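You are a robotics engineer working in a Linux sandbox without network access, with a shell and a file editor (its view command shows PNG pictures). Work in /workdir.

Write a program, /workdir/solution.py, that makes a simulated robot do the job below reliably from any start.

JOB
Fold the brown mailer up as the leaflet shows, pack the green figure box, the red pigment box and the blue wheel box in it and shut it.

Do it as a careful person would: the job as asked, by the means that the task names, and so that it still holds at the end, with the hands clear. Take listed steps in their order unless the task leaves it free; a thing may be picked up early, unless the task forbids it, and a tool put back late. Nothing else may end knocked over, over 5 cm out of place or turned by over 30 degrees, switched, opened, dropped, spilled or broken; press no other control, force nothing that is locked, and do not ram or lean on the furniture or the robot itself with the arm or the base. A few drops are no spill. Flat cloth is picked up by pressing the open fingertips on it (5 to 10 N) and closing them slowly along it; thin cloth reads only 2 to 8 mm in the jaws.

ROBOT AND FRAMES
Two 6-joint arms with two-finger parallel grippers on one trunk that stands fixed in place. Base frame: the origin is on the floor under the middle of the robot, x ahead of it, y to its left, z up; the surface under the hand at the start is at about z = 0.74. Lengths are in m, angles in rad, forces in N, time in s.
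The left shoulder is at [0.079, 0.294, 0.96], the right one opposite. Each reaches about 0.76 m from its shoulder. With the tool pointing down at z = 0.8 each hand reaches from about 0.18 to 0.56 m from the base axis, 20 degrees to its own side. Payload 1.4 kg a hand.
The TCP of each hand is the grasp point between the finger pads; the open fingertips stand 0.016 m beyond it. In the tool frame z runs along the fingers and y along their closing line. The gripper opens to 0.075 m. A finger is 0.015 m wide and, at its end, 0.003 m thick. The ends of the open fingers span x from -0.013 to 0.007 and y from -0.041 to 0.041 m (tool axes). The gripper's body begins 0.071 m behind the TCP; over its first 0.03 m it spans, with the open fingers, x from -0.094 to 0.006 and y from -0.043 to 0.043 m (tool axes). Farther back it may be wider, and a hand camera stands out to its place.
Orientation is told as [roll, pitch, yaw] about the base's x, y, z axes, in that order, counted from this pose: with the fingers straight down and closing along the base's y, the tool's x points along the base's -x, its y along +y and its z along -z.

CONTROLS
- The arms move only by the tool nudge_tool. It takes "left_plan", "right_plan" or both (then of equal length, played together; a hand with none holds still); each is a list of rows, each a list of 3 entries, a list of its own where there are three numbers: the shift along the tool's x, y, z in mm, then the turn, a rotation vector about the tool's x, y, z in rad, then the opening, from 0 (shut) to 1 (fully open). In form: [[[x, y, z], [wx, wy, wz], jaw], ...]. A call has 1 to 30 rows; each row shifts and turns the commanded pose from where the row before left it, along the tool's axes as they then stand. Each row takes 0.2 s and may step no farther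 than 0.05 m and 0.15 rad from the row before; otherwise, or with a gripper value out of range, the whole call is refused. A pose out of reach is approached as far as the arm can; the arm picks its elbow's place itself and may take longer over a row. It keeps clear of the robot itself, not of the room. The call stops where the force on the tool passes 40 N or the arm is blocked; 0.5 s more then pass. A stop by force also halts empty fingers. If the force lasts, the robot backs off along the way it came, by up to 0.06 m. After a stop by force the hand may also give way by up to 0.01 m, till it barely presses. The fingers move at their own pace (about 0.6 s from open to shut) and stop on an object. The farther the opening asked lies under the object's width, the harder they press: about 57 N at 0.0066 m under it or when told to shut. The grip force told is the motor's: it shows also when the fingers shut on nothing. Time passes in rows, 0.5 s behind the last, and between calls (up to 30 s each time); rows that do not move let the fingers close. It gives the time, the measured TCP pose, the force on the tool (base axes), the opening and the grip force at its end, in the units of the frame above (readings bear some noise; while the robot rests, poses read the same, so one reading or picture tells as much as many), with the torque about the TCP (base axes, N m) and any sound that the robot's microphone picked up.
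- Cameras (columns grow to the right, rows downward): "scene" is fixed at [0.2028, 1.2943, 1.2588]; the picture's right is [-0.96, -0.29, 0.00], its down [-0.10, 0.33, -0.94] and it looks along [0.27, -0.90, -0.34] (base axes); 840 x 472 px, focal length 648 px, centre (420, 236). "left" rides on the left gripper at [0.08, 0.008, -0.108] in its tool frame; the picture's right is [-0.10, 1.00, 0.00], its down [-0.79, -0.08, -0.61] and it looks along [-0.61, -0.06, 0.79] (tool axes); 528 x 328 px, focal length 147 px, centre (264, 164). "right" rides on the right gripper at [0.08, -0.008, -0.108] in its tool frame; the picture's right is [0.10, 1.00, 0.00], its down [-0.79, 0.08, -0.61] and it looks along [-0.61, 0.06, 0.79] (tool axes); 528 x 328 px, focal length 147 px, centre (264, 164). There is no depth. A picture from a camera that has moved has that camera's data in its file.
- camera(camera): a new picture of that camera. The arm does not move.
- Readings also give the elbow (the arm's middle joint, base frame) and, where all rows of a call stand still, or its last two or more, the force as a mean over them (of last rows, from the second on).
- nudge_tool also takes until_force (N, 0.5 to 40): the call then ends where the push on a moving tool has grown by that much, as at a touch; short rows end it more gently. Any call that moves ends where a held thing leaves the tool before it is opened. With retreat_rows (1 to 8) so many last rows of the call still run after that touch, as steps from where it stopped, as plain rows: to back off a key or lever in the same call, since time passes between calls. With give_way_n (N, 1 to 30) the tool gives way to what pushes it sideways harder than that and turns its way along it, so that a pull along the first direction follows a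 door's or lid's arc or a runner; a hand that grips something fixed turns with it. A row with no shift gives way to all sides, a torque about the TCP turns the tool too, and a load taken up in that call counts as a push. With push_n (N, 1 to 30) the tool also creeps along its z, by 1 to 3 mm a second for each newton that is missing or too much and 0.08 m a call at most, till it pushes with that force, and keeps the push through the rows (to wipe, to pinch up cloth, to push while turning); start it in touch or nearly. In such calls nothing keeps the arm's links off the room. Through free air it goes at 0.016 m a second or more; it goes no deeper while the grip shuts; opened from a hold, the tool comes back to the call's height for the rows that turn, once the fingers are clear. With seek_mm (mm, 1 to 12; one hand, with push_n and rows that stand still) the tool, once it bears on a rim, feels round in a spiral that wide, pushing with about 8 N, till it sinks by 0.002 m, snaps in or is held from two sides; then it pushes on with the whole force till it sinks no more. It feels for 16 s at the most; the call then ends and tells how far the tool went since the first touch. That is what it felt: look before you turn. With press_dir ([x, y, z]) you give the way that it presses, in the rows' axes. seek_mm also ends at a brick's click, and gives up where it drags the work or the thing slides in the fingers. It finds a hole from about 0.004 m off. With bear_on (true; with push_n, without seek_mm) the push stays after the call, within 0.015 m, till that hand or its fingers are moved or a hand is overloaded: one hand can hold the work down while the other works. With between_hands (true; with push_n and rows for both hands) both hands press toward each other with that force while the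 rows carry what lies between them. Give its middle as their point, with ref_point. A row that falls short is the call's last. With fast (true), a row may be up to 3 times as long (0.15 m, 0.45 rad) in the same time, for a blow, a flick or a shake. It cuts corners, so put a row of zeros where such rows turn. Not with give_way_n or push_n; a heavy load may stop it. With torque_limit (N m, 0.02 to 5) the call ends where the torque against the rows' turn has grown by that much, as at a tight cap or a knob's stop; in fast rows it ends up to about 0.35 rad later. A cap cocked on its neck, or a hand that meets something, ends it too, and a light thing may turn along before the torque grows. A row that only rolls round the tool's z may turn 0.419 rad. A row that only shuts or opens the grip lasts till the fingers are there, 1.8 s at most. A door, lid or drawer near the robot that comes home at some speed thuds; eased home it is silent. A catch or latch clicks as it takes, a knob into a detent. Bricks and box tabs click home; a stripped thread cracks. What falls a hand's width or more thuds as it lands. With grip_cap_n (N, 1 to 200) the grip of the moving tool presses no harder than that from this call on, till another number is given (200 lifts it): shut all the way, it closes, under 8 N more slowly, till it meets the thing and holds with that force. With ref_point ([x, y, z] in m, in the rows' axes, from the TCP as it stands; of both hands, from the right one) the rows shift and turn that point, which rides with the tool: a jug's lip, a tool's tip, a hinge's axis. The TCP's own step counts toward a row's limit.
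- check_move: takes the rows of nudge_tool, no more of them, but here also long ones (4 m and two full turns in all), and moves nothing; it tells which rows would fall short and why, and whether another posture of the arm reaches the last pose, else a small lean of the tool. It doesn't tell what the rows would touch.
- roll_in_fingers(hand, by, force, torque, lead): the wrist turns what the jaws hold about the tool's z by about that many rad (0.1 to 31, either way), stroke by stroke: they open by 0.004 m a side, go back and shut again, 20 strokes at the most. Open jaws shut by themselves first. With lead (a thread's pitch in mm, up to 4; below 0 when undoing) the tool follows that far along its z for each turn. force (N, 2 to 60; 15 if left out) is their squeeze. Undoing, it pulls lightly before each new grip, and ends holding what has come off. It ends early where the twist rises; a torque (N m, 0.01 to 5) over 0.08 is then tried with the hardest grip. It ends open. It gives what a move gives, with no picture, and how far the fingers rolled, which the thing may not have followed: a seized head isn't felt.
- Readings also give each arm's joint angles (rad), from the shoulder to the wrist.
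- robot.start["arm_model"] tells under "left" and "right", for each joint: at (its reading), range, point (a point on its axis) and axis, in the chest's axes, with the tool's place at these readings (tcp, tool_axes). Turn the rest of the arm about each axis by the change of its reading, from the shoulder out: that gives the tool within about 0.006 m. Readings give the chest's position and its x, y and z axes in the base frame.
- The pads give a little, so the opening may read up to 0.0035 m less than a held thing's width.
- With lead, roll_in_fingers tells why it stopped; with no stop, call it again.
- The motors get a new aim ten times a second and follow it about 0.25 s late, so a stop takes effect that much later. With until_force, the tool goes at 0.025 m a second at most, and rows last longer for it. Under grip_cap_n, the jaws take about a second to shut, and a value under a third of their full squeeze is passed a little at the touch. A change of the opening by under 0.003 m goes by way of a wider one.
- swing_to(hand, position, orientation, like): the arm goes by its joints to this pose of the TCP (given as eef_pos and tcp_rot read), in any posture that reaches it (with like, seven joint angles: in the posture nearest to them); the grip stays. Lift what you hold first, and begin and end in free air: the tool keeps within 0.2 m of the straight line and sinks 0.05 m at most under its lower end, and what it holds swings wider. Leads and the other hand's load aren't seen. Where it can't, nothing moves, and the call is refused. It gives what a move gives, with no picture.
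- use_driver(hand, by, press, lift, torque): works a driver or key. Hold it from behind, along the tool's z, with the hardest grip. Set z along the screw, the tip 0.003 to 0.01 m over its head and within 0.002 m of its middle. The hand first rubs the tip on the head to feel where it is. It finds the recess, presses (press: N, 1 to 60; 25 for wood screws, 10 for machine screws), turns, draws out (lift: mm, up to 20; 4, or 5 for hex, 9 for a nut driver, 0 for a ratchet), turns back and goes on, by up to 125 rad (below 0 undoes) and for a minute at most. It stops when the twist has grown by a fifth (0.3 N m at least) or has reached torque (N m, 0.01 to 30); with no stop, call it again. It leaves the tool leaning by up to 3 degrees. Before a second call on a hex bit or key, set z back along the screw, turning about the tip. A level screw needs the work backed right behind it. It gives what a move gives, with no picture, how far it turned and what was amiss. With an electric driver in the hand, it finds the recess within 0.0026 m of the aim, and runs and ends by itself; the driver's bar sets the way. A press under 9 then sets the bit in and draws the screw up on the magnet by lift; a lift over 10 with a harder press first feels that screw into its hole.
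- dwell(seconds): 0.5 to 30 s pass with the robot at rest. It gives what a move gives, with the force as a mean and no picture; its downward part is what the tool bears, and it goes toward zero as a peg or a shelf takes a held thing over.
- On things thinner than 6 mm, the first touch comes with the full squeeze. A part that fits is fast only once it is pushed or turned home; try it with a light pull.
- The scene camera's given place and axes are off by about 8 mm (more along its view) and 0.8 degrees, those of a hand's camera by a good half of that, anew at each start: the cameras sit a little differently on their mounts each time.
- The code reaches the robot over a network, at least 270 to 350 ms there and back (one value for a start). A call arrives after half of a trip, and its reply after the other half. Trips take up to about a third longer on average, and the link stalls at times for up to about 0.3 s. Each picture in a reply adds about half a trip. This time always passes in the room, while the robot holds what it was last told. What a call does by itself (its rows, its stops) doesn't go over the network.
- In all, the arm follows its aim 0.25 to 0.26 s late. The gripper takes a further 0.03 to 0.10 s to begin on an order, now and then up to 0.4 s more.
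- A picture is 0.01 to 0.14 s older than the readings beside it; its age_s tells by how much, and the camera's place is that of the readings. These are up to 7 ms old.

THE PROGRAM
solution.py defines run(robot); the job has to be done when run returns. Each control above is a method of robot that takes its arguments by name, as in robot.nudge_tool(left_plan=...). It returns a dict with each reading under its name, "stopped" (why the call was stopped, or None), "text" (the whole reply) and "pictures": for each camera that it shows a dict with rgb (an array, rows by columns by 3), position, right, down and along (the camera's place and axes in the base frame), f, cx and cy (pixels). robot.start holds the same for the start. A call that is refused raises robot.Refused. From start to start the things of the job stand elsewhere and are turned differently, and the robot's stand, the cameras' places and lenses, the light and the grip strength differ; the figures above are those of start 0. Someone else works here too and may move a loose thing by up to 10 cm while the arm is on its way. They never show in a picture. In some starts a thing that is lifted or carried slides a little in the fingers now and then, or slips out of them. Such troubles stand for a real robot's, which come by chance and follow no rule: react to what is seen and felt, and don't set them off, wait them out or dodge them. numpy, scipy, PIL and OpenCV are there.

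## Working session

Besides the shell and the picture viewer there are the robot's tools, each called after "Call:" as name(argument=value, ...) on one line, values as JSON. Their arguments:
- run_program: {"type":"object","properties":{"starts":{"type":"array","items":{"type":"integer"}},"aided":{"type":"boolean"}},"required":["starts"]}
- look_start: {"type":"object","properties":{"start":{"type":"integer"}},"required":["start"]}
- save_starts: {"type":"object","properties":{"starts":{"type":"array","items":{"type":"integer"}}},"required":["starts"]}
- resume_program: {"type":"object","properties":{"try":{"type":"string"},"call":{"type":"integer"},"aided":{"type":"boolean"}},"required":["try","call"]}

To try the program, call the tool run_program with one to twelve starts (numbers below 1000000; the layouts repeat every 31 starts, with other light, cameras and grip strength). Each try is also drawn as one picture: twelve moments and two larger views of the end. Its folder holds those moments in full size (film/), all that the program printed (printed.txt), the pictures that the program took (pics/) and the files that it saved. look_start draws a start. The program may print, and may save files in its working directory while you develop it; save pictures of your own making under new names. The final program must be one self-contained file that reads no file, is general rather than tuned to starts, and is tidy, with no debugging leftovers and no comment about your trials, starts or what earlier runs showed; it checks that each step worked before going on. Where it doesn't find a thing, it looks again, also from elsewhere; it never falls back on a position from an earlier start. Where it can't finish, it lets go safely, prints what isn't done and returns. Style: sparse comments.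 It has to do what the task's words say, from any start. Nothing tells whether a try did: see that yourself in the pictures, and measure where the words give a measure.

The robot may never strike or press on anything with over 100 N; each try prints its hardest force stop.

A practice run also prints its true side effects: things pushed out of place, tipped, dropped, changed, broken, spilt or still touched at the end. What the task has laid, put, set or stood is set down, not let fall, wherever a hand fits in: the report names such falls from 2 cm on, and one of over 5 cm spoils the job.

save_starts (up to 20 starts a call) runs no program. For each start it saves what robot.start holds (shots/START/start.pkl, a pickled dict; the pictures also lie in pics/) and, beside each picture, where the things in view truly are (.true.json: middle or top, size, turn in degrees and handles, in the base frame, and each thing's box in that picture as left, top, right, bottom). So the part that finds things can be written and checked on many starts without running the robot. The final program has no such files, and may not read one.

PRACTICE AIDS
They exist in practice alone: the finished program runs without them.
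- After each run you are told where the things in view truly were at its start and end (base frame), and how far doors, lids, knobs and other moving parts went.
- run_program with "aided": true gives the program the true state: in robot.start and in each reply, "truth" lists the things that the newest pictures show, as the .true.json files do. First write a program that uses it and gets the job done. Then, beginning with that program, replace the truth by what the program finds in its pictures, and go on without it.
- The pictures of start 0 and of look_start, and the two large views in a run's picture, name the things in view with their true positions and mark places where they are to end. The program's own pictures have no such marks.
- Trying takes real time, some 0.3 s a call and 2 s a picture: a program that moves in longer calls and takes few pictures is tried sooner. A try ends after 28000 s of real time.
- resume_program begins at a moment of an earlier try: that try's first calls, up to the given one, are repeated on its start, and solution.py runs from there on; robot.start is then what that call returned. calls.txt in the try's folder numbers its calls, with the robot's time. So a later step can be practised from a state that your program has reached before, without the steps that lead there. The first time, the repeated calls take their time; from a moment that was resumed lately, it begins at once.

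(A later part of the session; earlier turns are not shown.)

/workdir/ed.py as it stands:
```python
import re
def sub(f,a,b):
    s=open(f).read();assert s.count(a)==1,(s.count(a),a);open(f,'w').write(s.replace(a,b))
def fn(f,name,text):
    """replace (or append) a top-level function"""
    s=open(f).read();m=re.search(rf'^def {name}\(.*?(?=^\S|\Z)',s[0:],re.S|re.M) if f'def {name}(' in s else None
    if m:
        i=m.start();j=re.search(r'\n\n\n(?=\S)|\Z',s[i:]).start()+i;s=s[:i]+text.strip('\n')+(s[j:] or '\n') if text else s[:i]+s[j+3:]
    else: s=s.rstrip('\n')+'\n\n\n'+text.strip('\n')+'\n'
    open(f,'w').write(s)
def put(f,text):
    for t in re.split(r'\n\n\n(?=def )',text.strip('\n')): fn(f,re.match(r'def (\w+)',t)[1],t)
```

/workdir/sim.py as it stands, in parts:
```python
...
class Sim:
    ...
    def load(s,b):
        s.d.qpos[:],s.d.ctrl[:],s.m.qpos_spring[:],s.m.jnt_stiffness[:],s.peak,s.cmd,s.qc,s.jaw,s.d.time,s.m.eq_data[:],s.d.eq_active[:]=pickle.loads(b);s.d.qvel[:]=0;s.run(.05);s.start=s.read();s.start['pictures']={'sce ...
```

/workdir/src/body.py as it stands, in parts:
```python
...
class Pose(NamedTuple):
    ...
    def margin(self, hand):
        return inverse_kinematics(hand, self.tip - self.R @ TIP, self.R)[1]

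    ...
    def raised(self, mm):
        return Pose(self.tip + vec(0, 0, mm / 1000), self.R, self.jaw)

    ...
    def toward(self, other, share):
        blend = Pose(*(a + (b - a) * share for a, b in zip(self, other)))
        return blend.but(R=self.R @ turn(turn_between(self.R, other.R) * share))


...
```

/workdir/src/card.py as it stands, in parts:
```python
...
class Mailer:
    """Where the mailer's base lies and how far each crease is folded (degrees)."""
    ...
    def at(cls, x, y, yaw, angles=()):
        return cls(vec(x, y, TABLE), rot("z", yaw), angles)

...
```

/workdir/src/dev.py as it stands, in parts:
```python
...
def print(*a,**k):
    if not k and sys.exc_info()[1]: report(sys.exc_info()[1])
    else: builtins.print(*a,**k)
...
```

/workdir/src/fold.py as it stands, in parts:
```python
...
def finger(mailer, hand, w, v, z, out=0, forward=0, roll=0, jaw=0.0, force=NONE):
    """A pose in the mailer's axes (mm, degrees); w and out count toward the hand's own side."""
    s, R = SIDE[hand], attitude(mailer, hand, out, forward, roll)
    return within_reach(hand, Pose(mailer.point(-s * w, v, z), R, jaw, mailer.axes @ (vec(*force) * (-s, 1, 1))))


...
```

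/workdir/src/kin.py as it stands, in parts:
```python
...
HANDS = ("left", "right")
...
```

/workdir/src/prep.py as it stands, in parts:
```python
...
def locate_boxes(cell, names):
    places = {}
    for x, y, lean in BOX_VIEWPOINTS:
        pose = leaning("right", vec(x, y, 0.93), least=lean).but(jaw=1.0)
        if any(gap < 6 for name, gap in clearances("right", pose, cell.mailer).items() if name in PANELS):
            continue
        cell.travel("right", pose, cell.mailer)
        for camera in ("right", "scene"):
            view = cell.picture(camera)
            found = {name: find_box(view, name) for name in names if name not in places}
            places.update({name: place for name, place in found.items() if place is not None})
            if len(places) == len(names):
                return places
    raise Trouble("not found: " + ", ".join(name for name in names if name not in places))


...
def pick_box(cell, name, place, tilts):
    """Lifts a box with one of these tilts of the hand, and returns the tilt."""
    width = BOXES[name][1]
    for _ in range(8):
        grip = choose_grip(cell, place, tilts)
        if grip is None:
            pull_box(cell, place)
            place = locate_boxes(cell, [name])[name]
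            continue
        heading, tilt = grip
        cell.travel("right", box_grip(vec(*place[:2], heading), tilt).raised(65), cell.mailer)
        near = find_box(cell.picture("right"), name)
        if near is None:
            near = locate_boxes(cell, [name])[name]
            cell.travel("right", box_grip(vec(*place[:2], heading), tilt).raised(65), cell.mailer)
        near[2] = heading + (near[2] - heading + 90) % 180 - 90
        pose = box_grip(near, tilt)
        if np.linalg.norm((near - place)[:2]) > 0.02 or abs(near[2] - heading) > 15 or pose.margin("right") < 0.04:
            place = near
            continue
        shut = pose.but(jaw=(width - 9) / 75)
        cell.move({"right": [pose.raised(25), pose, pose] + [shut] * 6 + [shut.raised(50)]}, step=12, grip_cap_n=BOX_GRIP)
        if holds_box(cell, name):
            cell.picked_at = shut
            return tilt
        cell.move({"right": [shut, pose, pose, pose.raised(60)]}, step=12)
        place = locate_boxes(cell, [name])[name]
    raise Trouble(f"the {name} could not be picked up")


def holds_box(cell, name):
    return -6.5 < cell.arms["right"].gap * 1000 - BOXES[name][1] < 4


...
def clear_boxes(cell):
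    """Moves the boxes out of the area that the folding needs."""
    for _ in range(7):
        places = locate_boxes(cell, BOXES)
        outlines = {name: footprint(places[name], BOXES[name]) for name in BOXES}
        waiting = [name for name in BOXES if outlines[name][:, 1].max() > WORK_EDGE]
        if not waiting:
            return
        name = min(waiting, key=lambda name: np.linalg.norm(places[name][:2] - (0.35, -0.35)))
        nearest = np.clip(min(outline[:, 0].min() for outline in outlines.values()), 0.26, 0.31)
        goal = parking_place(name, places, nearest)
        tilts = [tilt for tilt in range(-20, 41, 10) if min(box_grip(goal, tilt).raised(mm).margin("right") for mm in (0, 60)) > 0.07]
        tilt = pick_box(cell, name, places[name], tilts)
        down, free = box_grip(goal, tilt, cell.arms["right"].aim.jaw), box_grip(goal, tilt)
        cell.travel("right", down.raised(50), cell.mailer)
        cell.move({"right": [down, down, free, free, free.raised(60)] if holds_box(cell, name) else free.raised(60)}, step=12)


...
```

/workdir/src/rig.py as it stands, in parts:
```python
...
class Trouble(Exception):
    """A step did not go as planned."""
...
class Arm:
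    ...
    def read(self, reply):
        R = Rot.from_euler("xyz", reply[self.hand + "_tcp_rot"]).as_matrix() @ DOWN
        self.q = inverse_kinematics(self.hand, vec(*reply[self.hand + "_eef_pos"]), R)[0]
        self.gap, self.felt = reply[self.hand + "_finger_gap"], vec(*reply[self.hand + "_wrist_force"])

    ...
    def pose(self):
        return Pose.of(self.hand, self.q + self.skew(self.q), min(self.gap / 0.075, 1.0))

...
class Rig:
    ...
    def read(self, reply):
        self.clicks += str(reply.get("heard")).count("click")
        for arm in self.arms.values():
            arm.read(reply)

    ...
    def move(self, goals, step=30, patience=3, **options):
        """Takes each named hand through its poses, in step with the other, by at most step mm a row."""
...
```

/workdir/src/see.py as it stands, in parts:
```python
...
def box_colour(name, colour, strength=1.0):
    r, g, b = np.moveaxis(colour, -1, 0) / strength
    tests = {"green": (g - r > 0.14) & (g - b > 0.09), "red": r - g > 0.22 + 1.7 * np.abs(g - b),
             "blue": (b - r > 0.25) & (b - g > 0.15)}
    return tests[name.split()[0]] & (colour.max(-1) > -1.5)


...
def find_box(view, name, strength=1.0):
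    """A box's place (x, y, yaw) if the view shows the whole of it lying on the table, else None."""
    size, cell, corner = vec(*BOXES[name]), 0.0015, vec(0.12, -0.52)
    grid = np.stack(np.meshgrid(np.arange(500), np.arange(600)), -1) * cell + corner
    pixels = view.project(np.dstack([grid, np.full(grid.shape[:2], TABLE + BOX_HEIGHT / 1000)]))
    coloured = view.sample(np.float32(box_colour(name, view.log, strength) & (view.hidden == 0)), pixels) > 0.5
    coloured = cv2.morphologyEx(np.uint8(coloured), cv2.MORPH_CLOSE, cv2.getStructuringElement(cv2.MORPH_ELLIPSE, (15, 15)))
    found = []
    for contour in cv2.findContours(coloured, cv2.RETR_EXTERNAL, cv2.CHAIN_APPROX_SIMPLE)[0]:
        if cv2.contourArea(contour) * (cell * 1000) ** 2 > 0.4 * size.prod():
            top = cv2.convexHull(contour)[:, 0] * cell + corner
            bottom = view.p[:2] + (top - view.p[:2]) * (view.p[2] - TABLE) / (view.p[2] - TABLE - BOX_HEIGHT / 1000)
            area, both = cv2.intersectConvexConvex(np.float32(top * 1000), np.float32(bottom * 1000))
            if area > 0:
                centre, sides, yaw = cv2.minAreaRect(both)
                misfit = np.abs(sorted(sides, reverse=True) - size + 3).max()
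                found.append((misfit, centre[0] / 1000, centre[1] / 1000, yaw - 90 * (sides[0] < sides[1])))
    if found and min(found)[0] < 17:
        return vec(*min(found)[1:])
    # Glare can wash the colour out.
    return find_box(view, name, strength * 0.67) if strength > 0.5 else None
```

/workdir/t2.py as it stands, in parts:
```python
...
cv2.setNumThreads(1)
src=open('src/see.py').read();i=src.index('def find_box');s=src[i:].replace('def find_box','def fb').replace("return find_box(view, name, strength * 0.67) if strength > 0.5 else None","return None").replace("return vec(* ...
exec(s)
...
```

```bash
cd /workdir && python -c "
import pickle,numpy as np
res=pickle.load(open('t2.pkl','rb'))
for r in res:
    if r[5]>30: print(r)
g=[r for r in res if r[4]>=0 and r[5]<=30]
for n in ('gre','red','blu'):
    a=np.array([(r[7],r[8]) for r in g if r[3]==n]);print(n,np.percentile(a[:,0],[0,1,5,50]),np.percentile(a[:,1],[0,1,5,50]))
"; sed -n 1,92p src/body.py
```

```text
('119_start116', 378, 'right', 'red', 0, 31, 15, -0.03, np.float64(0.7), [0.48, -0.32])
('119_start116', 393, 'right', 'blu', 1, 32, 10, -0.49, np.float64(0.78), [0.56, -0.31])
('119_start119', 359, 'scene', 'red', 0, 49, 14, -0.07, np.float64(0.67), [0.43, -0.06])
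('119_start121', 39, 'right', 'red', 2, 300, 14, -0.94, np.float64(0.15), [0.21, -0.03])
('127_start134', 418, 'right', 'blu', 2, 34, 16, -0.01, np.float64(0.47), [0.57, -0.3])
('127_start141', 420, 'right', 'red', 0, 33, 11, -0.24, np.float64(0.27), [0.43, -0.01])
('137_start155', 369, 'right', 'red', 2, 327, 13, -0.65, np.float64(0.1), [0.26, -0.19])
('137_start157', 55, 'scene', 'blu', 2, 450, 14, -1.08, np.float64(0.24), [0.19, 0.03])
('137_start157', 73, 'scene', 'blu', 2, 445, 13, -1.09, np.float64(0.27), [0.19, 0.03])
gre [-0.99   -0.8855 -0.7125 -0.51  ] [0.23   0.2615 0.3075 0.56  ]
red [-0.57  -0.53  -0.349 -0.06 ] [0.13 0.4  0.54 0.72]
blu [-0.78   -0.7318 -0.56   -0.23  ] [0.23  0.37  0.491 0.71 ]


TIP, PALM_EDGE, CAMERA_MOUNT = vec(0, 0, 0.016), vec(0.006, 0, -0.082), vec(0.06, 0, -0.136)
NONE = np.zeros(3)
TRUNK_FRONT, RIGHT_BOUND = 0.145, -0.41


class Pose(NamedTuple):
    """Fingertip position, tool axes, opening, and the force and moment that the hand is to exert."""
    tip: np.ndarray
    R: np.ndarray
    jaw: float = 0.0
    force: np.ndarray = NONE
    moment: np.ndarray = NONE

    @classmethod
    def of(cls, hand, q, jaw):
        p, R, _, _ = forward_kinematics(hand, q)
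        return cls(p + R @ TIP, R, jaw)

    def joints(self, hand):
        return inverse_kinematics(hand, self.tip - self.R @ TIP, self.R)[0]

    def margin(self, hand):
        return inverse_kinematics(hand, self.tip - self.R @ TIP, self.R)[1]

    def but(self, **changes):
        return self._replace(**changes)

    def raised(self, mm):
        return Pose(self.tip + vec(0, 0, mm / 1000), self.R, self.jaw)

    def backed(self, mm):
        return Pose(self.tip - self.R[:, 2] * mm / 1000, self.R, self.jaw)

    def pressing(self, push, at=NONE):
        """Bears down with the point at (tool axes, from the tip)."""
        return self.but(force=vec(0, 0, -push), moment=np.cross(self.R @ at, (0, 0, -push)))

    def by_finger(self, side):
        """Puts the tip of the finger that lies toward this side where the point between the tips was."""
        return self.but(tip=self.tip - self.R[:, 1] * np.sign(self.R[:, 1] @ side) * 0.0375 * self.jaw)

    def toward(self, other, share):
        blend = Pose(*(a + (b - a) * share for a, b in zip(self, other)))
        return blend.but(R=self.R @ turn(turn_between(self.R, other.R) * share))


def loft(*sections):
    """Points on the skin of a body given in mm by sections (z, x from, x to, y from, y to) in tool axes."""
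    rings = []
    for a, b in zip(sections, sections[1:]):
        for z, x0, x1, y0, y1 in np.linspace(a, b, abs(b[0] - a[0]) // 10 + 2):
            xs, ys = (np.linspace(lo, hi, int((hi - lo) / 16) + 2) for lo, hi in ((x0, x1), (y0, y1)))
            rings += [(x, y, z) for x in xs for y in ys if x in (x0, x1) or y in (y0, y1)]
    return np.array(rings) / 1000


FINGER = [loft((0, -5, 6, 0, 2), (-25, -27, 6, 0, 7.5), (-54, -56, 6, 0, 19)),
          loft((-54, -56, 6, 0, 19), (-66, -92, 6, 0, 23), (-75, -92, 6, 0, 23))]
PALM = loft((-75, -94, 6, -43, 43), (-100, -94, 6, -43, 43))
CAMERA = [loft((-135, -15, 80, -10, 10), (-148, -15, 80, -10, 10)),
          loft((-114, 82, 92, -19, 19), (-133, 68, 106, -19, 19), (-155, 82, 100, -19, 19))]


def arm_parts(hand, pose):
    """The arm as convex parts: points and the radius round them. The camera's two parts come last."""
    _, _, joints, axes = forward_kinematics(hand, pose.joints(hand))
    fingers = [(part + (0, 0.0375 * pose.jaw, 0)) * (1, s, 1) for part in FINGER for s in (1, -1)]
    links = [(joints[4], joints[4] + pose.R[:, 2] * 0.06, 0.031), (joints[3], joints[4], 0.036),
             (joints[4], joints[4] + SIDE[hand] * axes[4] * 0.065, 0.036), (joints[2], joints[3], 0.042)]
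    return ([(np.linspace(a, b, 7), radius) for a, b, radius in links]
            + [(pose.tip + part @ pose.R.T, 0.0) for part in fingers + [PALM] + CAMERA])


def arm_points(hand, pose):
    parts = arm_parts(hand, pose)
    return np.vstack([points for points, _ in parts]), np.concatenate([[radius] * len(points) for points, radius in parts])


def clearances(hand, pose, mailer, other=None):
    """Distances in mm from the arm to table, room wall, trunk, every raised panel and the other arm."""
    points, radii = arm_points(hand, pose)
    found = {"table": (points[:, 2] - radii).min() - TABLE, "room": (points[:, 1] - radii).min() - RIGHT_BOUND + 0.015,
             "trunk": (np.maximum(points[:, 0] - TRUNK_FRONT, points[:, 2] - 0.92) - radii).min() + 0.01}
    for i, (name, p, R) in enumerate(zip(PANELS, *mailer.frames()) if mailer else ()):
        if abs(R[2, 2]) < 0.997 or p[2] > TABLE + 0.015:
            local = (points - p) @ R
            found[name] = (np.hypot(np.maximum(beyond(i, local[:, :2] * 1000), 0) / 1000, local[:, 2]) - radii).min()
    if other is not None:
        found["other arm"] = (cdist(points[::2], other[0][::2]) - radii[::2, None] - other[1][::2]).min() - 0.02
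    return {name: distance * 1000 for name, distance in found.items()}
```

```bash
cd /workdir && cat src/shut.py; grep -n -B6 -A6 thud runs/137_start160/log.txt | cut -c1-190 | head -60; grep -n "other arm" runs/137_start160/log.txt | cut -c1-150
```

```text
LID_PLACE = vec(0.424, 0.0, -90)


def wing_stroke(mailer, hand, end=172):
    """The fingertip's way from behind a lid wing round to its front, folding it flat on the lid."""
    wing = hand + " lid wing"
    angles, outs, forwards = np.transpose(((0, 58, 2), (45, 50, 30), (90, 42, 46), (135, 25, 56), (172, 10, 58)))

    def behind(angle, w=142, gap=5):
        state = mailer.folded({wing: angle})
        R = attitude(mailer, hand, np.interp(angle, angles, outs), np.interp(angle, angles, forwards))
        push = state.frame(wing)[1][:, 2] * np.interp(angle, (0, 50, 150, 172), (0, 2.5, 3, 6)) * (gap == 5)
        return within_reach(hand, Pose(state.on(wing, -SIDE[hand] * w, 209, -gap), R, force=push))

    start = mailer.angles[wing]
    return [behind(start, 180, 20), behind(start, 146, 16)] + [behind(angle) for angle in np.linspace(start, end, 11)]


def above_side(mailer, hand):
    return finger(mailer, hand, 190, 0, 175, 45, 20)


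def look_at_lid(cell, hand, creases):
    cell.travel(hand, above_side(cell.mailer, hand), cell.mailer)
    return cell.observe([hand, "scene"], creases, mm=10)


def hold_lid(cell):
    """The right hand takes the lid at its corner, stands it upright and turns the tray square to the robot."""
    mailer = look_at_lid(cell, "right", {"lid": (-50, 30)})
    close_on(cell, "right", "lid", pinch(mailer, "right", "lid", 68, 241, -25, -1), 60)
    stages = ((mailer.place, -5), (LID_PLACE, 0), (LID_PLACE, 20), (LID_PLACE, -3))
    carry_to(cell, "right", "lid", [Mailer.at(*place, mailer.angles).folded({"lid": lid}) for place, lid in stages], push=3)
    carry_to(cell, "right", "lid", [cell.mailer], push=6)


def hold_tuck(cell, hand):
    mailer = look_at_lid(cell, hand, {"tuck flap": (-15, 75)})
    pose = pinch(mailer, hand, "tuck flap", 66, 292, -12, -1)
    close_on(cell, hand, "tuck flap", pose)
    cell.move({hand: pose.pressing(7)})


def fold_wing(cell, hand):
    wing = hand + " lid wing"
    mailer = look_at_lid(cell, hand, {wing: (-20, 110)})
    for enough in (85, 83, 80):
        stroke = wing_stroke(mailer, hand)
        cell.travel(hand, stroke[0], mailer)
        cell.move({hand: stroke + [stroke[-1].raised(0), stroke[-2].backed(70)]}, step=10)
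        check_hold(cell, OTHER[hand])
        cell.mailer = mailer.folded({wing: 90})
        mailer = look_at_lid(cell, hand, {wing: (0, 100)})
        if mailer.angles[wing] > enough:
            return
    raise Trouble(f"the {wing} does not stay folded")


def bend_tuck(cell, hand):
    """Creases the held tuck flap; with the lid leaning back, the push down keeps the tray from tipping."""
    mailer = cell.mailer
    stages = ((-14, 9), (-29, 27), (-32, 104), (-24, 75), (0, 62))
    carry_to(cell, hand, "tuck flap", [mailer.folded({"lid": lid, "tuck flap": tuck}) for lid, tuck in stages], push=10)
    release(cell, hand)
    if look_at_lid(cell, hand, {"tuck flap": (0, 90)}).angles["tuck flap"] < 30:
        raise Trouble("the tuck flap does not stay bent")


def fold_lid_flaps(cell):
    hold_lid(cell)
    if cell.mailer.angles["left lid wing"] < 85:
        fold_wing(cell, "left")
    hold_tuck(cell, "left")
    release(cell, "right")
    if cell.mailer.angles["right lid wing"] < 85:
        fold_wing(cell, "right")
    rest(cell, ["right"])
    bend_tuck(cell, "left")
    rest(cell, ["left"])


def on_tuck(mailer, lid, tuck, gap=5):
    tip = mailer.folded({"lid": lid, "tuck flap": tuck}).on("tuck flap", 0, 299, -gap)
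    return within_reach("right", Pose(tip, attitude(mailer, "right", 32, np.interp(lid + tuck, (70, 120, 170), (25, 35, 52)))))


def on_lid(mailer, lid, along, push=0.0, drag=0.0, gap=4):
    state = mailer.folded({"lid": lid})
    force = state.frame("lid")[1] @ vec(0, drag, push)
    return within_reach("left", Pose(state.on("lid", 0, 134 + along, -gap), attitude(mailer, "left", 40, 2), force=force))


def steered(cell, pose):
    """The pose with the force added that the right fingertip has been lacking so far."""
    arm = cell.arms["right"]
    return pose.but(force=np.clip(arm.aim.force + 200 * (arm.aim.tip - arm.pose.tip), -7, 7))


def watch_tuck(cell, lid, creases):
    cell.mailer = cell.mailer.folded({"lid": lid, "tuck flap": 105})
    return cell.observe(["right", "scene"], {"lid": (5, 85), **creases}, mm=10)


def turn_tuck_under(cell):
    """The right fingertip draws the lid forward and bends the tuck flap under, bearing down so steeply that the tray stays put."""
    mailer = cell.mailer
    start = mailer.angles["lid"], mailer.angles["tuck flap"]
    lid = max(start[0] + 5, 31)
    cell.travel("right", on_tuck(mailer, *start, gap=30), mailer)
    cell.move({"right": [on_tuck(mailer, *stage).pressing(1) for stage in np.linspace(start, (lid, start[1] + 12), 5)]}, step=8)
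    for tucks in (np.linspace(start[1] + 12, 110, 5)[1:], (112, 114), (116, 118)):
        for tuck in tucks:
            cell.move({"right": steered(cell, on_tuck(mailer, 31, tuck))}, step=8)
        mailer = watch_tuck(cell, 30, {"tuck flap": (60, 130)})
        if mailer.angles["tuck flap"] > 97:
            return mailer
    raise Trouble("the tuck flap did not bend under")


def tuck_in(cell):
    """The left fingertip lowers the lid while the right keeps the tuck flap bent until it is behind the front wall."""
    mailer = turn_tuck_under(cell)
    cell.travel("left", on_lid(mailer, mailer.angles["lid"], 54, gap=25), mailer)
    cell.move({"left": on_lid(mailer, mailer.angles["lid"], 54, 1, -1)}, step=6)
    for push in (4, 5, 6):
        for lid in np.arange(65, min(mailer.angles["lid"], 60) + 3, -7)[::-1]:
            cell.move({"right": steered(cell, on_tuck(mailer, lid, 108)), "left": on_lid(mailer, lid, 54, push, (lid - 45) / 10)}, step=6)
        mailer = watch_tuck(cell, 65, {})
        behind_wall = (cell.arms["right"].pose.tip - mailer.on("front wall", 0, -134)) @ mailer.axes[:, 1]
        if mailer.angles["lid"] > 54 and behind_wall > -0.002:
            return cell.move({"right": [on_tuck(mailer, 65, 102), on_tuck(mailer, 60, 95, gap=12)],
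                              "left": [on_lid(mailer, 72, 54, 6, 2.5), on_lid(mailer, 80, 54, 9, 2.5)]}, step=6)
    raise Trouble("the tuck flap is not behind the front wall")


def square_walls(cell):
    """Two fingertips press the front and the back wall toward each other, which brings the lid's edge up to the front wall."""
    def outside(hand, gap, push=0.0):
        way, v, forward = {"left": (1, 67, 2), "right": (-1, 72, 14)}[hand]
        return finger(cell.mailer, hand, 0, way * (v + gap), 60, 36, forward, force=(0, -way * push, 0))

    for hand in HANDS:
        cell.travel(hand, outside(hand, 22).raised(40), cell.mailer)
    stages = ((22, 0), (6, 0), (0, 3), (0, 6), (0, 6), (0, 6), (6, 0), (22, 0))
    cell.move({hand: [outside(hand, *stage) for stage in stages] + [outside(hand, 22).raised(50)] for hand in HANDS}, step=8)
    cell.mailer = cell.mailer.folded({"front wall": 89, "back wall": 90})


def shut_lid(cell):
    creases = {"lid": (-20, 92), "tuck flap": (0, 95)}
    lid = look_at_lid(cell, "right", creases).angles["lid"]
    if lid < 22 and astray(cell.mailer, LID_PLACE + (0.01, 0, 0), (0.028, 0.035, 8)):
        close_on(cell, "right", "front wall", pinch(cell.mailer, "right", "front wall", 55, -116, 58, 1), 40)
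        carry_to(cell, "right", "base", [Mailer.at(*LID_PLACE, cell.mailer.angles)], push=1)
        release(cell, "right", 40)
        look_at_lid(cell, "right", creases)
    if lid < 72:
        tuck_in(cell)
    else:
        cell.travel("left", on_lid(cell.mailer, lid, 54, gap=25), cell.mailer)
    cell.move({"right": cell.arms["right"].aim.raised(40), "left": [on_lid(cell.mailer, 90, 54, 11)] * 3}, step=8)
    lift_off(cell, "left", 40)
    cell.mailer = cell.mailer.folded({"lid": 90, "tuck flap": 90, "left lid wing": 90, "right lid wing": 90})
    square_walls(cell)
    for hand in HANDS:
        angles = look_at_lid(cell, hand, {"lid": (20, 95), "tuck flap": (0, 100), hand + " lid wing": (0, 95)}).angles
        rest(cell, [hand])
        if angles["lid"] < 83 or min(angles["tuck flap"], angles[hand + " lid wing"]) < 45:
            raise Trouble("the lid is not shut with its flaps inside")
232-pack_box R16,-12,96 e1,-2,-1 F2,-1,-0 g54 GRE:398,-21,840,-111,1
233- est-true 0.6,-0.1,-0.3 s0.67
234-pack_box R16,-2,103 e1,0,-2 F1,-0,-1 g62 GRE:403,-22,751,-111,0
235-pick_box R310,51,55 e-2,-1,0 F1,0,-1 g41 RED:340,-274,748,180,0
236-pick_box R312,51,66 e-0,0,1 F-1,-0,1 g75 RED:341,-270,748,180,0
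237-pick_box R268,21,55 e1,-3,0 F-0,0,-1 g50 RED:343,-270,802,180,0
238: TXT heard: thud
239- TXT stopped in row 17 (right hand): the held thing left the tool; the commanded pose is now the measured one
240-pack_box L-274,-165,240 e-0,-0,-0 F-0,-1,-0 R226,40,71 e1,-0,1 F-0,-2,0 g46 RED:352,-253,748,-136,0
241-pick_box R248,27,54 e0,-1,-1 F0,-1,-1 g50 RED:352,-250,800,-136,0
242-pack_box R227,37,68 e2,-3,-2 F-0,-1,0 g50 RED:367,-234,815,-111,0
243-pack_box R17,-11,95 e2,-1,-2 F3,-2,-1 g50 RED:397,-21,840,-112,1
244- est-true 0.3,-0.2,-0.2 s0.68
157: TXT right hand out of reach, approached as far as the arm can: row 2 (row 2: the arm would meet the other arm; short by 0.014 m and 0.035 rad)
158: TXT right hand out of reach, approached as far as the arm can: row 1 (row 1: the arm would meet the other arm; short by 0.013 m and 0.035 rad)
159: TXT right hand out of reach, approached as far as the arm can: row 1 (row 1: the arm would meet the other arm; short by 0.016 m and 0.052 rad)
160: TXT right hand out of reach, approached as far as the arm can: row 1 (row 1: the arm would meet the other arm; short by 0.014 m and 0.035 rad)
165: TXT right hand out of reach, approached as far as the arm can: row 1 (row 1: the arm would meet the other arm; short by 0.016 m and 0.052 rad)
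166: TXT right hand out of reach, approached as far as the arm can: row 1 (row 1: the arm would meet the other arm; short by 0.014 m and 0.035 rad)
167: TXT right hand out of reach, approached as far as the arm can: row 1 (row 1: the arm would meet the other arm; short by 0.016 m and 0.052 rad)
168: TXT right hand out of reach, approached as far as the arm can: row 1 (row 1: the arm would meet the other arm; short by 0.015 m and 0.035 rad)
```

```bash
cd /workdir && sed -n 146,180p runs/137_start160/log.txt | grep -v TXT | cut -c1-170; cat runs/137_start160/printed.txt | tail -5; sed -n 1,135p src/fold.py
```

```text
seat_tabs R98,20,32 e4,-2,-1 F0,-1,1 g31 
seat_tabs R101,19,35 e1,-3,-5 F-3,3,0 g8.6 rlw:9
seat_tabs R99,22,37 e-0,-0,-2 F-2,2,13 g8.6 
seat_tabs R102,21,34 e0,0,0 F-1,1,-1 g9.4 rwt:75 riw:105 M:464,65,-84,1
seat_tabs R101,19,33 e-0,-2,-1 F0,-1,1 g14 
seat_tabs R95,19,32 e1,-3,-3 F0,-0,2 g32 
seat_tabs R91,24,35 e-3,2,5 F1,-4,21 g31 rwt:84 riw:96
seat_tabs R94,21,32 e-0,-1,-1 F1,-0,1 g32 
seat_tabs R102,19,32 e2,-3,-2 F-0,-0,-1 g8.6 
seat_tabs R100,21,34 e1,-1,0 F0,-0,1 g8.6 low:0 M:462,64,-84,0
seat_tabs R100,21,34 e1,-1,0 F0,-0,1 g8.6 
seat_tabs R100,21,34 e1,-1,0 F0,-0,1 g8.6 
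seat_tabs R100,21,34 e1,-1,0 F0,-0,1 g8.6 
seat_tabs R99,23,35 e0,1,2 F0,-1,2 g9.4 
seat_tabs R99,23,35 e0,1,2 F0,-1,2 g9.4 
seat_tabs R99,23,35 e0,1,2 F0,-1,2 g9.4 
seat_tabs R99,23,35 e0,1,2 F0,-1,2 g9.4 
seat_tabs R100,22,35 e0,0,2 F1,-2,2 g15 
roll_side R100,22,35 e0,0,2 F2,-0,0 g14 
carry_to L-95,45,24 e-1,-2,-1 F1,1,-1 g2.1 bw:86 lbe:98 M:464,64,-83,0
release L-85,-18,72 e-1,-2,-3 F1,1,-1 g34 fw:84 lbe:72 M:462,62,-81,0
release R89,-11,120 e-11,22,43 F-1,1,-0 g33 M:471,75,-78,0
## 5 471,75,-78 fw:84 bw:86 lbe:72 rfe:90 rbe:90 rlw:9 row:90 rwt:84 riw:96
== 6 335 t796.9
 est-true 2.8,-2.5,-0.0 s0.85


HANDOVER, STATION, LEFT_STATION = vec(0.43, 0.095, -128), vec(0.442, 0.07, -94), vec(0.44, 0.01, -90)
LOCKED_SIDE = {hand: {"front wall": 84, "back wall": 88.5, f"{hand} front ear": 90, f"{hand} back ear": 90, f"{hand} outer wall": 90,
                      f"{hand} wall top": 82, f"{hand} inner wall": 97.5} for hand in HANDS}


def attitude(mailer, hand, out=0, forward=0, roll=0):
    """Fingers down, the hand leaning out to its own side and pointing forward to the lid by so many degrees."""
    return mailer.axes @ rot("y", -SIDE[hand] * out) @ rot("x", forward) @ rot("z", 90 - SIDE[hand] * roll) @ DOWN


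def finger(mailer, hand, w, v, z, out=0, forward=0, roll=0, jaw=0.0, force=NONE):
    """A pose in the mailer's axes (mm, degrees); w and out count toward the hand's own side."""
    s, R = SIDE[hand], attitude(mailer, hand, out, forward, roll)
    return within_reach(hand, Pose(mailer.point(-s * w, v, z), R, jaw, mailer.axes @ (vec(*force) * (-s, 1, 1))))


def pinch(mailer, hand, panel, w, v, heading, flip, jaw=0.0, above=0.0):
    """Fingers on both faces of a panel; heading 0 points inward, 90 toward the lid's end of the flat blank."""
    s, (c, n) = SIDE[hand], cos_sin(heading)
    z, x = vec(s * c, n, 0), flip * vec(-s * n, c, 0)
    return Pose(mailer.on(panel, -s * w, v, above), mailer.frame(panel)[1] @ np.column_stack([x, np.cross(z, x), z]), jaw)


def look_from_side(cell, hand, creases):
    cell.travel(hand, finger(cell.mailer, hand, 180, -10, 130, 28, 15), cell.mailer)
    return cell.observe([hand, "scene"], creases)


def astray(mailer, place, tolerances):
    return np.abs((place - mailer.place) / tolerances).max() > 1


def check_place(cell, hand):
    """Someone may have moved the mailer while no hand held it."""
    expected = cell.mailer
    with suppress(Trouble):
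        cell.observe([hand, "scene"])
    if astray(cell.mailer, expected.place, (0.016, 0.016, 9)):
        raise Trouble("the mailer has been moved")
    cell.mailer = expected


def hold_down(cell, hand, pose, push=14):
    cell.travel(hand, pose.raised(22), cell.mailer)
    cell.move({hand: [pose, pose.but(force=vec(0, 0, -push / 2))]}, step=6)
    missing = np.clip(push - cell.arms[hand].felt[2], 0, push)
    cell.move({hand: pose.but(force=vec(0, 0, -push / 2 - 0.8 * missing))})
    check_place(cell, hand)


def lift_off(cell, hand, mm=30):
    pose = cell.arms[hand].aim
    cell.move({hand: [pose.raised(0), pose.raised(mm)]}, step=10)


def way_out(hand, pose, depth):
    """The pose drawn back along the fingers, slanted as far as the reach demands."""
    ways = [pose.but(R=pose.R @ rot("y", slant)).backed(depth) for slant in (0, 10, -10, 20, -20, 32, -32, 45, -45)]
    return max(ways, key=lambda way: min(way.margin(hand), 0.06))


def check_hold(cell, hand):
    thickness = 9 if cell.holds[hand].endswith("outer wall") else 3
    if abs(cell.arms[hand].gap * 1000 - thickness) > 2.2:
        raise Trouble(f"the {hand} hand has no hold of the {cell.holds[hand]}")


def close_on(cell, hand, panel, pose, depth=50):
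    """Slides the open jaws over a panel and shuts them."""
    cell.travel(hand, way_out(hand, pose.but(jaw=0.6), depth), cell.mailer)
    if not cell.holds:
        check_place(cell, hand)
    cell.holds[hand] = panel
    cell.move({hand: [pose.but(jaw=0.5)] + [pose] * 4}, step=10, grip_cap_n=FULL_GRIP)
    check_hold(cell, hand)


def release(cell, hand, depth=55, jaw=0.45):
    unloaded = cell.arms[hand].aim.raised(0)
    pose = unloaded.but(jaw=jaw)
    cell.move({hand: [unloaded, pose, pose, way_out(hand, pose, depth)]}, step=12)
    cell.holds.pop(hand, None)


def carry_to(cell, hand, panel, states, push=0.0, at=NONE):
    """Takes the mailer through these states with the hand that holds this panel, and returns the hand's poses."""
    (p, R), pose = cell.mailer.frame(panel), cell.arms[hand].aim
    frames = [state.frame(panel) for state in states]
    poses = [Pose(q + S @ R.T @ (pose.tip - p), S @ R.T @ pose.R).pressing(push, at) for q, S in frames]
    cell.move({hand: poses}, step=14)
    cell.mailer = states[-1]
    return poses


def raise_wing(cell):
    """Presses a fingertip against the edge of the right lid wing and lifts it by friction, to get a handle."""
    hold_down(cell, "left", finger(cell.mailer, "left", 66, 175, 5, 28, 25), 12)

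    def on_arc(radius, angle, lean, inward=0.0, upward=0.0):
        c, s = cos_sin(angle)
        return finger(cell.mailer, "right", 92.5 + radius * c, 207, radius * s, -lean, 12,
                      force=(-inward * c - upward * s, 0, upward * c - inward * s))

    def engage(radius, lean, push):
        return [on_arc(radius, 0, lean), on_arc(radius, 0, lean, 0, -3), on_arc(66, 0, lean, 1.5, -3), on_arc(66, 0, lean, push, -3)]

    cell.travel("right", on_arc(76, 0, 6).raised(30), cell.mailer)
    cell.observe(["right"])
    if cell.mailer.angles["right lid wing"] < 10:
        cell.move({"right": engage(76, 6, 6.5)}, step=4)
        cell.move({"right": [on_arc(66, angle, 6 + 0.6 * angle, 5.5, 1.8) for angle in range(0, 51, 10)]
                   + [on_arc(85, 45, 25), on_arc(90, 15, 0)]}, step=14)
    cell.move({"right": engage(80, -8, 5)}, step=5)
    cell.move({"right": [on_arc(60, angle, -8 + 0.3 * angle, 3 - angle / 25, 1.8) for angle in range(0, 76, 15)]
               + [on_arc(65, 30, 0), on_arc(95, 25, 0)]}, step=12)
    lift_off(cell, "left")
    cell.mailer = cell.mailer.folded({"right lid wing": 35})
    if cell.observe(["right", "scene"], {"right lid wing": (0, 70)}).angles["right lid wing"] < 22:
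        raise Trouble("the lid wing did not come up")


def wing_grip(mailer, wall, lid, wing, push=0.0, twist=0.0, heading=-35, jaw=0.0):
    """The right hand on the right lid wing with back wall, lid and wing at these angles, pushing the wall forward."""
    state = mailer.folded({"back wall": wall, "lid": lid, "right lid wing": wing})
    pose = pinch(state, "right", "right lid wing", 124, 198, heading, -1, jaw)
    return pose.but(force=state.frame("back wall")[1][:, 2] * push, moment=mailer.axes[:, 0] * twist)


def lies_flat(mailer):
    return max(mailer.angles["back wall"], mailer.angles["lid"]) < 15


def hold_wing(cell):
```

```bash
cd /workdir && sed -n 225,399p src/fold.py; sed -n 128,146p runs/137_start160/log.txt | cut -c1-170; grep -c "other arm" runs/137*/log.txt runs/127*/log.txt | grep -v ':0'
```

```text
    start = mailer.angles[ear]
    return [behind(start, 180, 20), behind(start, 148, 16)] + [behind(angle) for angle in np.linspace(start, end, 11)]


def fold_ear(cell, hand, wall, end=167, enough=85):
    ear = f"{hand} {wall} ear"
    mailer = look_from_side(cell, hand, {ear: (-50, 120)})
    for shortfall in (0, 3, 6):
        stroke = ear_stroke(mailer, hand, wall, end, shortfall)
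        cell.travel(hand, stroke[0].raised(25), mailer)
        cell.move({hand: stroke + [stroke[-1].raised(0), stroke[-2].backed(55)]}, step=10)
        check_hold(cell, OTHER[hand])
        cell.mailer = mailer.folded({ear: 0.6 * end - 10})
        mailer = look_from_side(cell, hand, {ear: (-20, 110)})
        if mailer.angles[ear] > enough - shortfall:
            return
    raise Trouble(f"the {ear} does not stay folded")


def steer_by_ear(cell, stages, push=0.0, at=NONE):
    """The left hand, on the left back ear, takes the back wall and that ear through these pairs of angles."""
    states = [cell.mailer.folded({"back wall": wall, "left back ear": ear}) for wall, ear in stages]
    return carry_to(cell, "left", "left back ear", states, push, at)


def hold_back(cell):
    """Draws the back wall upright by its half-folded left ear."""
    ear = "left back ear"
    hold_front(cell, "right")
    if cell.mailer.angles[ear] < 40:
        fold_ear(cell, "left", "back", 120, 40)
    mailer = look_from_side(cell, "left", {"back wall": (45, 95), ear: (20, 120)})
    close_on(cell, "left", ear, pinch(mailer, "left", ear, 114, 84, -35, -1), 70)
    steer_by_ear(cell, [(63, 70), (63, 88), (76, 97), (84, 100)])
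    steer_by_ear(cell, [(87, 100)], 14, 0.5 * CAMERA_MOUNT)
    release(cell, "right")
    cell.mailer = cell.mailer.folded({"front wall": 77})


def hook_front(cell):
    """Swings the held ear in until the camera's mount rests on the front wall: one hand then keeps both walls up."""
    handle = "right front ear"
    for tolerance in (4.2, 5.2, 7):
        mailer, unhooked = look_from_side(cell, "right", {"front wall": (55, 85)}), cell.arms["left"].aim
        close_on(cell, "right", handle, pinch(mailer, "right", handle, 126, -106, 87, -1))
        mailer = mailer.folded({"front wall": 88.5})
        carry_to(cell, "right", handle, [mailer], push=6)
        swing = steer_by_ear(cell, [(82, 100), (84, 115), (87, 120)])
        steer_by_ear(cell, [(89.5, 122)], 14, 0.65 * CAMERA_MOUNT)
        release(cell, "right")
        if abs(look_from_side(cell, "right", {"front wall": (70, 92)}).angles["front wall"] - 89.2) < tolerance:
            return
        cell.move({"left": swing[::-1] + [unhooked]}, step=14)
        cell.mailer = mailer.folded({"front wall": 72})
    raise Trouble("the front wall does not stay upright")


def unhook_front(cell):
    steer_by_ear(cell, [(88, 120), (85, 112), (84, 97)])
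    release(cell, "left", 80)
    cell.mailer = cell.mailer.folded({"back wall": 88, "left back ear": 72})
    rest(cell, ["left"])


def side_stroke(mailer, hand):
    """The open hand's way: the inner finger lifts the side wall and rolls it in, the outer one backs it."""
    s, panels = SIDE[hand], [f"{hand} {panel}" for panel in ("outer wall", "wall top", "inner wall")]

    def pose(outer, top, bend, reach, out, forward, gap, push, v=10):
        state = mailer.folded(dict(zip(panels, (outer, top, bend))))
        tip, force = state.on(panels[2], -s * (183 + reach), v, -2), state.frame(panels[2])[1][:, 2] * push
        return within_reach(hand, Pose(tip, attitude(mailer, hand, out, forward), gap / 75, force)).by_finger(s * mailer.axes[:, 0])

    poses = [pose(*stage) for stage in (
        (5, 0, 0, 52, 49, 0, 3, 0), (35, 0, 0, 52, 49, 5, 40, 1), (60, 3, 3, 47, 50, 15, 70, 1), (88, 6, 6, 42, 50, 28, 75, 1.5),
        (90, 25, 10, 43, 45, 36, 75, 3), (90, 48, 15, 46, 35, 42, 75, 3.5), (90, 68, 22, 50, 24, 46, 75, 3.5),
        (90, 82, 38, 53, 12, 46, 67, 3), (90, 90, 55, 53, 7, 47, 50, 2, 14),
        (90, 88, 72, 47, 5, 51, 31, 0, 22), (90, 74, 106, 43, 1, 51, 9.3, 0, 22))]
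    angles = [mailer.angles[panel] for panel in panels]
    if angles[1] + angles[2] > 50:
        curled = pose(*angles, 50, 32, 44, 75, 0)
        return [curled.raised(45), curled, pose(75, *angles[1:], 52, 22, 46, 75, 2)] + poses[-3:]
    return [within_reach(hand, poses[0].but(tip=poses[0].tip + mailer.axes @ (-0.04 * s, 0, 0.018)))] + poses


def raise_side(cell, hand):
    """The other hand tips the mailer so that this one gets a finger under the side wall and bends it up."""
    holder, s, wall = OTHER[hand], SIDE[hand], hand + " outer wall"
    for tilt in (15, 20, 24, None):
        mailer = look_from_side(cell, hand, {wall: (0, 60)})
        if mailer.on(hand + " inner wall", -s * 253, 0)[2] > TABLE + 0.042:
            return
        if tilt is None:
            raise Trouble(f"the {wall} did not come up")
        stroke, holding = side_stroke(mailer, hand), cell.arms[holder].aim
        cell.travel(hand, stroke[0], mailer)
        carry_to(cell, holder, "base", [mailer.tilted("y", tilt * s, (103 * s, 0, 0))], 8, 0.15 * CAMERA_MOUNT)
        cell.move({hand: [stroke[1], stroke[1].toward(stroke[2], 0.7)]}, step=10)
        cell.move({holder: holding}, step=10)
        cell.mailer = mailer.folded({wall: 27})
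        cell.move({hand: [stroke[2], stroke[3], stroke[3].toward(stroke[4], 0.5), stroke[3], stroke[2], stroke[1], stroke[0]]}, step=14)
        check_hold(cell, holder)


def seat_tabs(cell, hand, ajar, shut):
    """Creases the wall's top with the palm, squeezes the tabs over their slots, presses and eases the grip till they slip in."""
    pressed = shut.pressing(20, PALM_EDGE)
    cell.move({hand: [ajar.raised(5)] * 2}, step=7)
    with suppress(cell.robot.Refused):
        cell.anchor(hand)
    cell.move({hand: [ajar.pressing(17, PALM_EDGE)] * 3}, step=7)
    cell.move({hand: [ajar.raised(3)] * 2}, step=7)
    cell.move({hand: [shut] * 5}, step=5)
    cell.move({hand: [pressed] * 3}, step=5)
    with suppress(Trouble):
        cell.move({hand: [pressed] * 5}, grip_cap_n=4)
    cell.move({hand: [cell.arms[hand].aim.but(jaw=0.19)] * 3}, grip_cap_n=FULL_GRIP)


def roll_side(cell, hand):
    mailer = look_from_side(cell, hand, {f"{hand} outer wall": (10, 60)})
    *stroke, shut = side_stroke(mailer, hand)
    cell.travel(hand, stroke[0], mailer)
    cell.mailer = mailer.folded({f"{hand} {panel}": 48 for panel in ("outer wall", "wall top", "inner wall")})
    cell.move({hand: stroke}, step=7)
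    cell.clicks, holding = 0, cell.arms[OTHER[hand]].aim
    for lift in (2, 6, 0, 8, -2, 4):
        try:
            seat_tabs(cell, hand, stroke[-1], shut.raised(lift).but(jaw=0.0))
        except Trouble:
            cell.move({OTHER[hand]: holding})
        if cell.clicks:
            cell.mailer = mailer.folded(LOCKED_SIDE[hand])
            cell.locked |= set(LOCKED_SIDE[hand])
            return cell.move({hand: cell.arms[hand].aim.pressing(10, PALM_EDGE)})
    raise Trouble(f"the {hand} wall's tabs did not click home")


def hold_side(cell, hand, place):
    """Grips a finished side wall, slides the mailer to this place and holds it down."""
    mailer = look_from_side(cell, hand, {})
    close_on(cell, hand, hand + " outer wall", finger(mailer, hand, 100, 0, 42, 0, 30), 60)
    carry_to(cell, hand, "base", [Mailer.at(*stop, mailer.angles) for stop in np.linspace(mailer.place, place, 3)], push=2)
    cell.move({hand: cell.arms[hand].aim.pressing(10)})


def build_right_side(cell):
    if "right inner wall" in cell.locked:
        return
    if cell.mailer.angles["right front ear"] < 86:
        hold_front(cell, "left")
        fold_ear(cell, "right", "front")
        release_front(cell, "left")
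    hold_back(cell)
    if cell.mailer.angles["right back ear"] < 86:
        fold_ear(cell, "right", "back")
    raise_side(cell, "right")
    hook_front(cell)
    roll_side(cell, "right")
    unhook_front(cell)
    release(cell, "right", 70)


def build_left_side(cell):
    if "left inner wall" in cell.locked:
        return
    hold_side(cell, "right", LEFT_STATION)
    for wall in ("front", "back"):
        if cell.mailer.angles[f"left {wall} ear"] < 88:
            fold_ear(cell, "left", wall)
    raise_side(cell, "left")
    roll_side(cell, "left")
    for hand in HANDS:
        release(cell, hand, 70)
close_on R99,-54,53 e0,2,1 F-1,-0,-1 g2.1 M:465,67,-85,0
carry_to R98,-35,48 e-0,2,2 F1,-1,6 g2.1 fw:87
carry_to L-92,44,24 e-4,-1,-0 F-2,-0,1 g2.1 lbe:118 M:463,67,-84,0
carry_to L-91,45,24 e-3,1,-0 F0,-2,14 g2.1 row:23 bw:91 lbe:120
release R101,-34,103 e3,1,1 F1,-2,2 g34 
 est-true 2.8,-3.3,-0.1 s0.90
== roll_sider 295 t706.8
 est-true 2.8,-2.8,-0.2 s0.88
roll_side R91,19,32 e-3,-3,2 F0,-1,2 g31 row:89 rwt:70 rbe:90 riw:86
seat_tabs R91,19,33 e-3,-3,-2 F-1,-0,-1 g31 
seat_tabs R89,22,36 e-5,0,6 F-0,-3,20 g31 rwt:77 riw:78
seat_tabs R92,20,34 e-2,-2,1 F-0,-1,0 g31 
seat_tabs R100,19,33 e1,-3,-2 F-3,2,-5 g8.6 rwt:70 rfe:90 riw:110
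seat_tabs R98,22,36 e-1,-0,1 F-2,1,16 g8.6 
seat_tabs R98,22,36 e-1,-0,0 F-2,1,17 g9.1 
seat_tabs R97,22,36 e-2,-0,1 F-2,-1,19 g14 
seat_tabs R98,20,33 e4,-2,-2 F1,-0,-1 g31 
seat_tabs R95,22,35 e1,-0,5 F2,-5,22 g31 
seat_tabs R98,20,32 e4,-2,-1 F0,-1,1 g31 
runs/137_start156/log.txt:2
runs/137_start157/log.txt:4
runs/137_start160/log.txt:8
runs/127_start136/log.txt:1
runs/127_start139/log.txt:1
```

```bash
cd /workdir && cat > e1.py <<'E'
from ed import *
sub('src/see.py',"(colour.max(-1) > -1.5)","(colour.max(-1) > -0.45 - 1.05 * strength)")
sub('src/see.py',"""    coloured = cv2.morphologyEx(np.uint8(coloured), cv2.MORPH_CLOSE, cv2.getStructuringElement(cv2.MORPH_ELLIPSE, (15, 15)))
    found = []
    for contour in cv2.findContours(coloured, cv2.RETR_EXTERNAL, cv2.CHAIN_APPROX_SIMPLE)[0]:
        if cv2.contourArea(contour) * (cell * 1000) ** 2 > 0.4 * size.prod():
""","""    patches = cv2.morphologyEx(np.uint8(coloured), cv2.MORPH_CLOSE, cv2.getStructuringElement(cv2.MORPH_ELLIPSE, (15, 15)))
    found, whole = [], size.prod() / (cell * 1000) ** 2
    for contour in cv2.findContours(patches, cv2.RETR_EXTERNAL, cv2.CHAIN_APPROX_SIMPLE)[0]:
        x, y, width, height = cv2.boundingRect(contour)
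        if cv2.contourArea(contour) > 0.4 * whole and coloured[y:y + height, x:x + width].sum() * strength > 0.15 * whole:
""")
sub('src/prep.py',"""            found = {name: find_box(view, name) for name in names if name not in places}""",
"""            found = {name: find_box(view, name) for name in names if camera == "right" or name not in places}""")
sub('src/prep.py',"""        cell.move({"right": [down, down, free, free, free.raised(60)] if holds_box(cell, name) else free.raised(60)}, step=12)
""","""        if holds_box(cell, name):
            cell.move({"right": [down, down]}, step=12)
            if cell.arms["right"].pose.tip[2] > down.tip[2] + 0.009:
                raise Trouble(f"the place for the {name} is not free")
            cell.move({"right": [free, free]})
        cell.move({"right": free.raised(60)}, step=12)
""")
sub('src/shut.py',"""    def outside(hand, gap, push=0.0):""","""    def outside(hand, gap, push, height=60):""")
sub('src/shut.py',"way * (v + gap), 60, 36","way * (v + gap), height, 36")
sub('src/shut.py',"outside(hand, 22).raised(40)","outside(hand, 22, 0, 100)")
sub('src/shut.py',"""    stages = ((22, 0), (6, 0), (0, 3), (0, 6), (0, 6), (0, 6), (6, 0), (22, 0))
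    cell.move({hand: [outside(hand, *stage) for stage in stages] + [outside(hand, 22).raised(50)] for hand in HANDS}, step=8)""",
"""    stages = ((22, 0), (6, 0), (0, 3), (0, 6), (0, 6), (0, 6), (6, 0), (22, 0), (22, 0, 110))
    cell.move({hand: [outside(hand, *stage) for stage in stages] for hand in HANDS}, step=8)""")
E
python e1.py; grep -A12 -m1 '^shut_lid' runs/137_start159/log.txt | cut -c1-170; grep -B3 -A3 TROUBLE runs/137_start159/log.txt | cut -c1-170; grep '^## 9' runs/137*/log.txt runs/127*/log.txt | cut -c1-90
cat > t3.py <<'E'
exec(open('lib.py').read())
for x in (0.39,0.405,0.42,0.435,0.45,0.465,0.48):
  row=[]
  for y in (-0.04,0,0.04):
    for yaw in (-98,-90,-82):
      M=Mailer.at(x,y,yaw)
      def outside(hand, gap, push, height=60):
        way, v, forward = {"left": (1, 67, 2), "right": (-1, 72, 14)}[hand]
        return finger(M, hand, 0, way * (v + gap), height, 36, forward, force=(0, -way * push, 0))
      o=[]
      for h in HANDS:
        P=[outside(h,*s) for s in ((22,0,100),(22, 0), (6, 0), (0, 3), (22, 0), (22, 0, 110))]
        o.append(min(a.toward(b,k).margin(h) for a,b in zip(P,P[1:]) for k in (0,.33,.66,1)))
      row.append('%.2f/%.2f'%tuple(o))
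  print(x,*row)
E
python t3.py
```

```text
shut_lid L-6,-4,75 e-6,-14,-4 F-2,-1,11 R2,-66,144 e2,3,2 F-0,0,-0 
lift_off L-1,8,119 e-1,-2,-0 F-1,-2,-0 
square_walls L-2,90,99 e-2,1,-1 F1,1,0 R2,-93,100 e2,1,-0 F-1,1,0 
TROUBLE 484 a pose is out of the left arm's reach square_walls
## t 427,6,-91 l:97 tf:82
release L-36,78,144 e-2,2,-3 F1,2,1 
release R36,-106,149 e2,2,2 F-0,0,1 
== take_stock 488 t1251.1
 est-true -3.7,1.0,-0.6 l-5 lwt-5 liw+5 rwt-7 riw+7 s0.73
 est-true -3.1,0.7,-0.6 llw-15 lwt-5 liw+5 rwt-7 riw+7 s0.70
 est-true -4.1,-2.2,-0.9 l-5 llw-16 lwt-5 liw+5 rlw-16 rwt-7 riw+7 s0.71
 est-true -4.6,-2.3,-0.9 l-5 llw-17 lwt-5 liw+5 rlw-16 rwt-7 riw+7 s0.71
shut_lid L-9,7,75 e-9,-3,-4 F-3,-0,12 R192,0,217 e2,-0,2 F-0,0,-1 
shut_lid L-6,-4,75 e-6,-14,-4 F-2,-1,11 R2,-66,144 e2,3,2 F-0,0,-0 
lift_off L-1,8,119 e-1,-2,-0 F-1,-2,-0 
square_walls L-2,90,99 e-2,1,-1 F1,1,0 R2,-93,100 e2,1,-0 F-1,1,0 
TROUBLE 484 a pose is out of the left arm's reach square_walls
## t 427,6,-91 l:97 tf:82
release L-36,78,144 e-2,2,-3 F1,2,1 
release R36,-106,149 e2,2,2 F-0,0,1 
runs/137_start152/log.txt:## 9 438,13,-89 fw:90 bw:90 l:92 tf:88
runs/137_start153/log.txt:## 9 432,-3,-92 fw:90 bw:91 l:92 tf:88
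runs/137_start154/log.txt:## 9 405,13,-90 fw:90 bw:91 l:91 tf:88
runs/137_start155/log.txt:## 9 415,4,-91 fw:90 bw:90 l:92 tf:88
runs/137_start156/log.txt:## 9 404,7,-90 fw:89 bw:91 l:91 tf:89
runs/137_start158/log.txt:## 9 438,13,-90 fw:90 bw:90 l:92 tf:88
runs/137_start159/log.txt:## 9 427,6,-91 fw:90 l:92 tf:88
runs/137_start160/log.txt:## 9 423,9,-89 fw:89 bw:91 l:91 tf:88
runs/137_start161/log.txt:## 9 419,14,-88 fw:90 bw:91 l:91 tf:88
runs/137_start162/log.txt:## 9 419,8,-91 fw:90 bw:90 l:92 tf:88
runs/137_start163/log.txt:## 9 438,1,-91 fw:90 bw:91 l:92 tf:88
runs/127_start133/log.txt:## 9 434,7,-92 l:98 tf:81
runs/127_start134/log.txt:## 9 426,-12,-91 bw:88 l:94 tf:85
runs/127_start135/log.txt:## 9 425,-5,-94 l:97 tf:82
runs/127_start136/log.txt:## 9 415,6,-89 l:97 tf:82
runs/127_start138/log.txt:## 9 434,5,-92 l:97 tf:82
runs/127_start139/log.txt:## 9 406,-3,-93 bw:91 l:91 tf:88
runs/127_start140/log.txt:## 9 415,-2,-90 l:97 tf:82
runs/127_start141/log.txt:## 9 416,9,-90 bw:89 l:94 tf:86
0.39 0.18/0.54 0.56/0.57 0.90/0.63 0.39/0.64 0.74/0.66 0.90/0.70 0.55/0.76 0.73/0.77 0.89/0.80
0.405 0.12/0.59 0.36/0.63 0.73/0.69 0.18/0.69 0.55/0.71 0.85/0.76 0.34/0.81 0.67/0.82 0.83/0.86
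0.42 0.12/0.65 0.15/0.69 0.54/0.75 0.20/0.74 0.34/0.77 0.71/0.82 0.13/0.86 0.48/0.88 0.78/0.92
0.435 0.14/0.70 0.18/0.75 0.34/0.81 0.13/0.80 0.13/0.83 0.51/0.88 0.14/0.91 0.27/0.93 0.64/0.98
0.45 0.14/0.76 0.17/0.81 0.13/0.88 0.12/0.85 0.15/0.89 0.30/0.95 0.15/0.97 0.17/0.99 0.43/1.04
0.465 0.15/0.82 0.14/0.87 0.16/0.95 0.13/0.91 0.14/0.95 0.21/1.01 0.15/1.02 0.18/1.05 0.21/1.10
0.48 0.17/0.88 0.13/0.94 0.12/1.01 0.13/0.97 0.16/1.01 0.14/1.05 0.16/1.08 0.18/1.11 0.14/1.09
```

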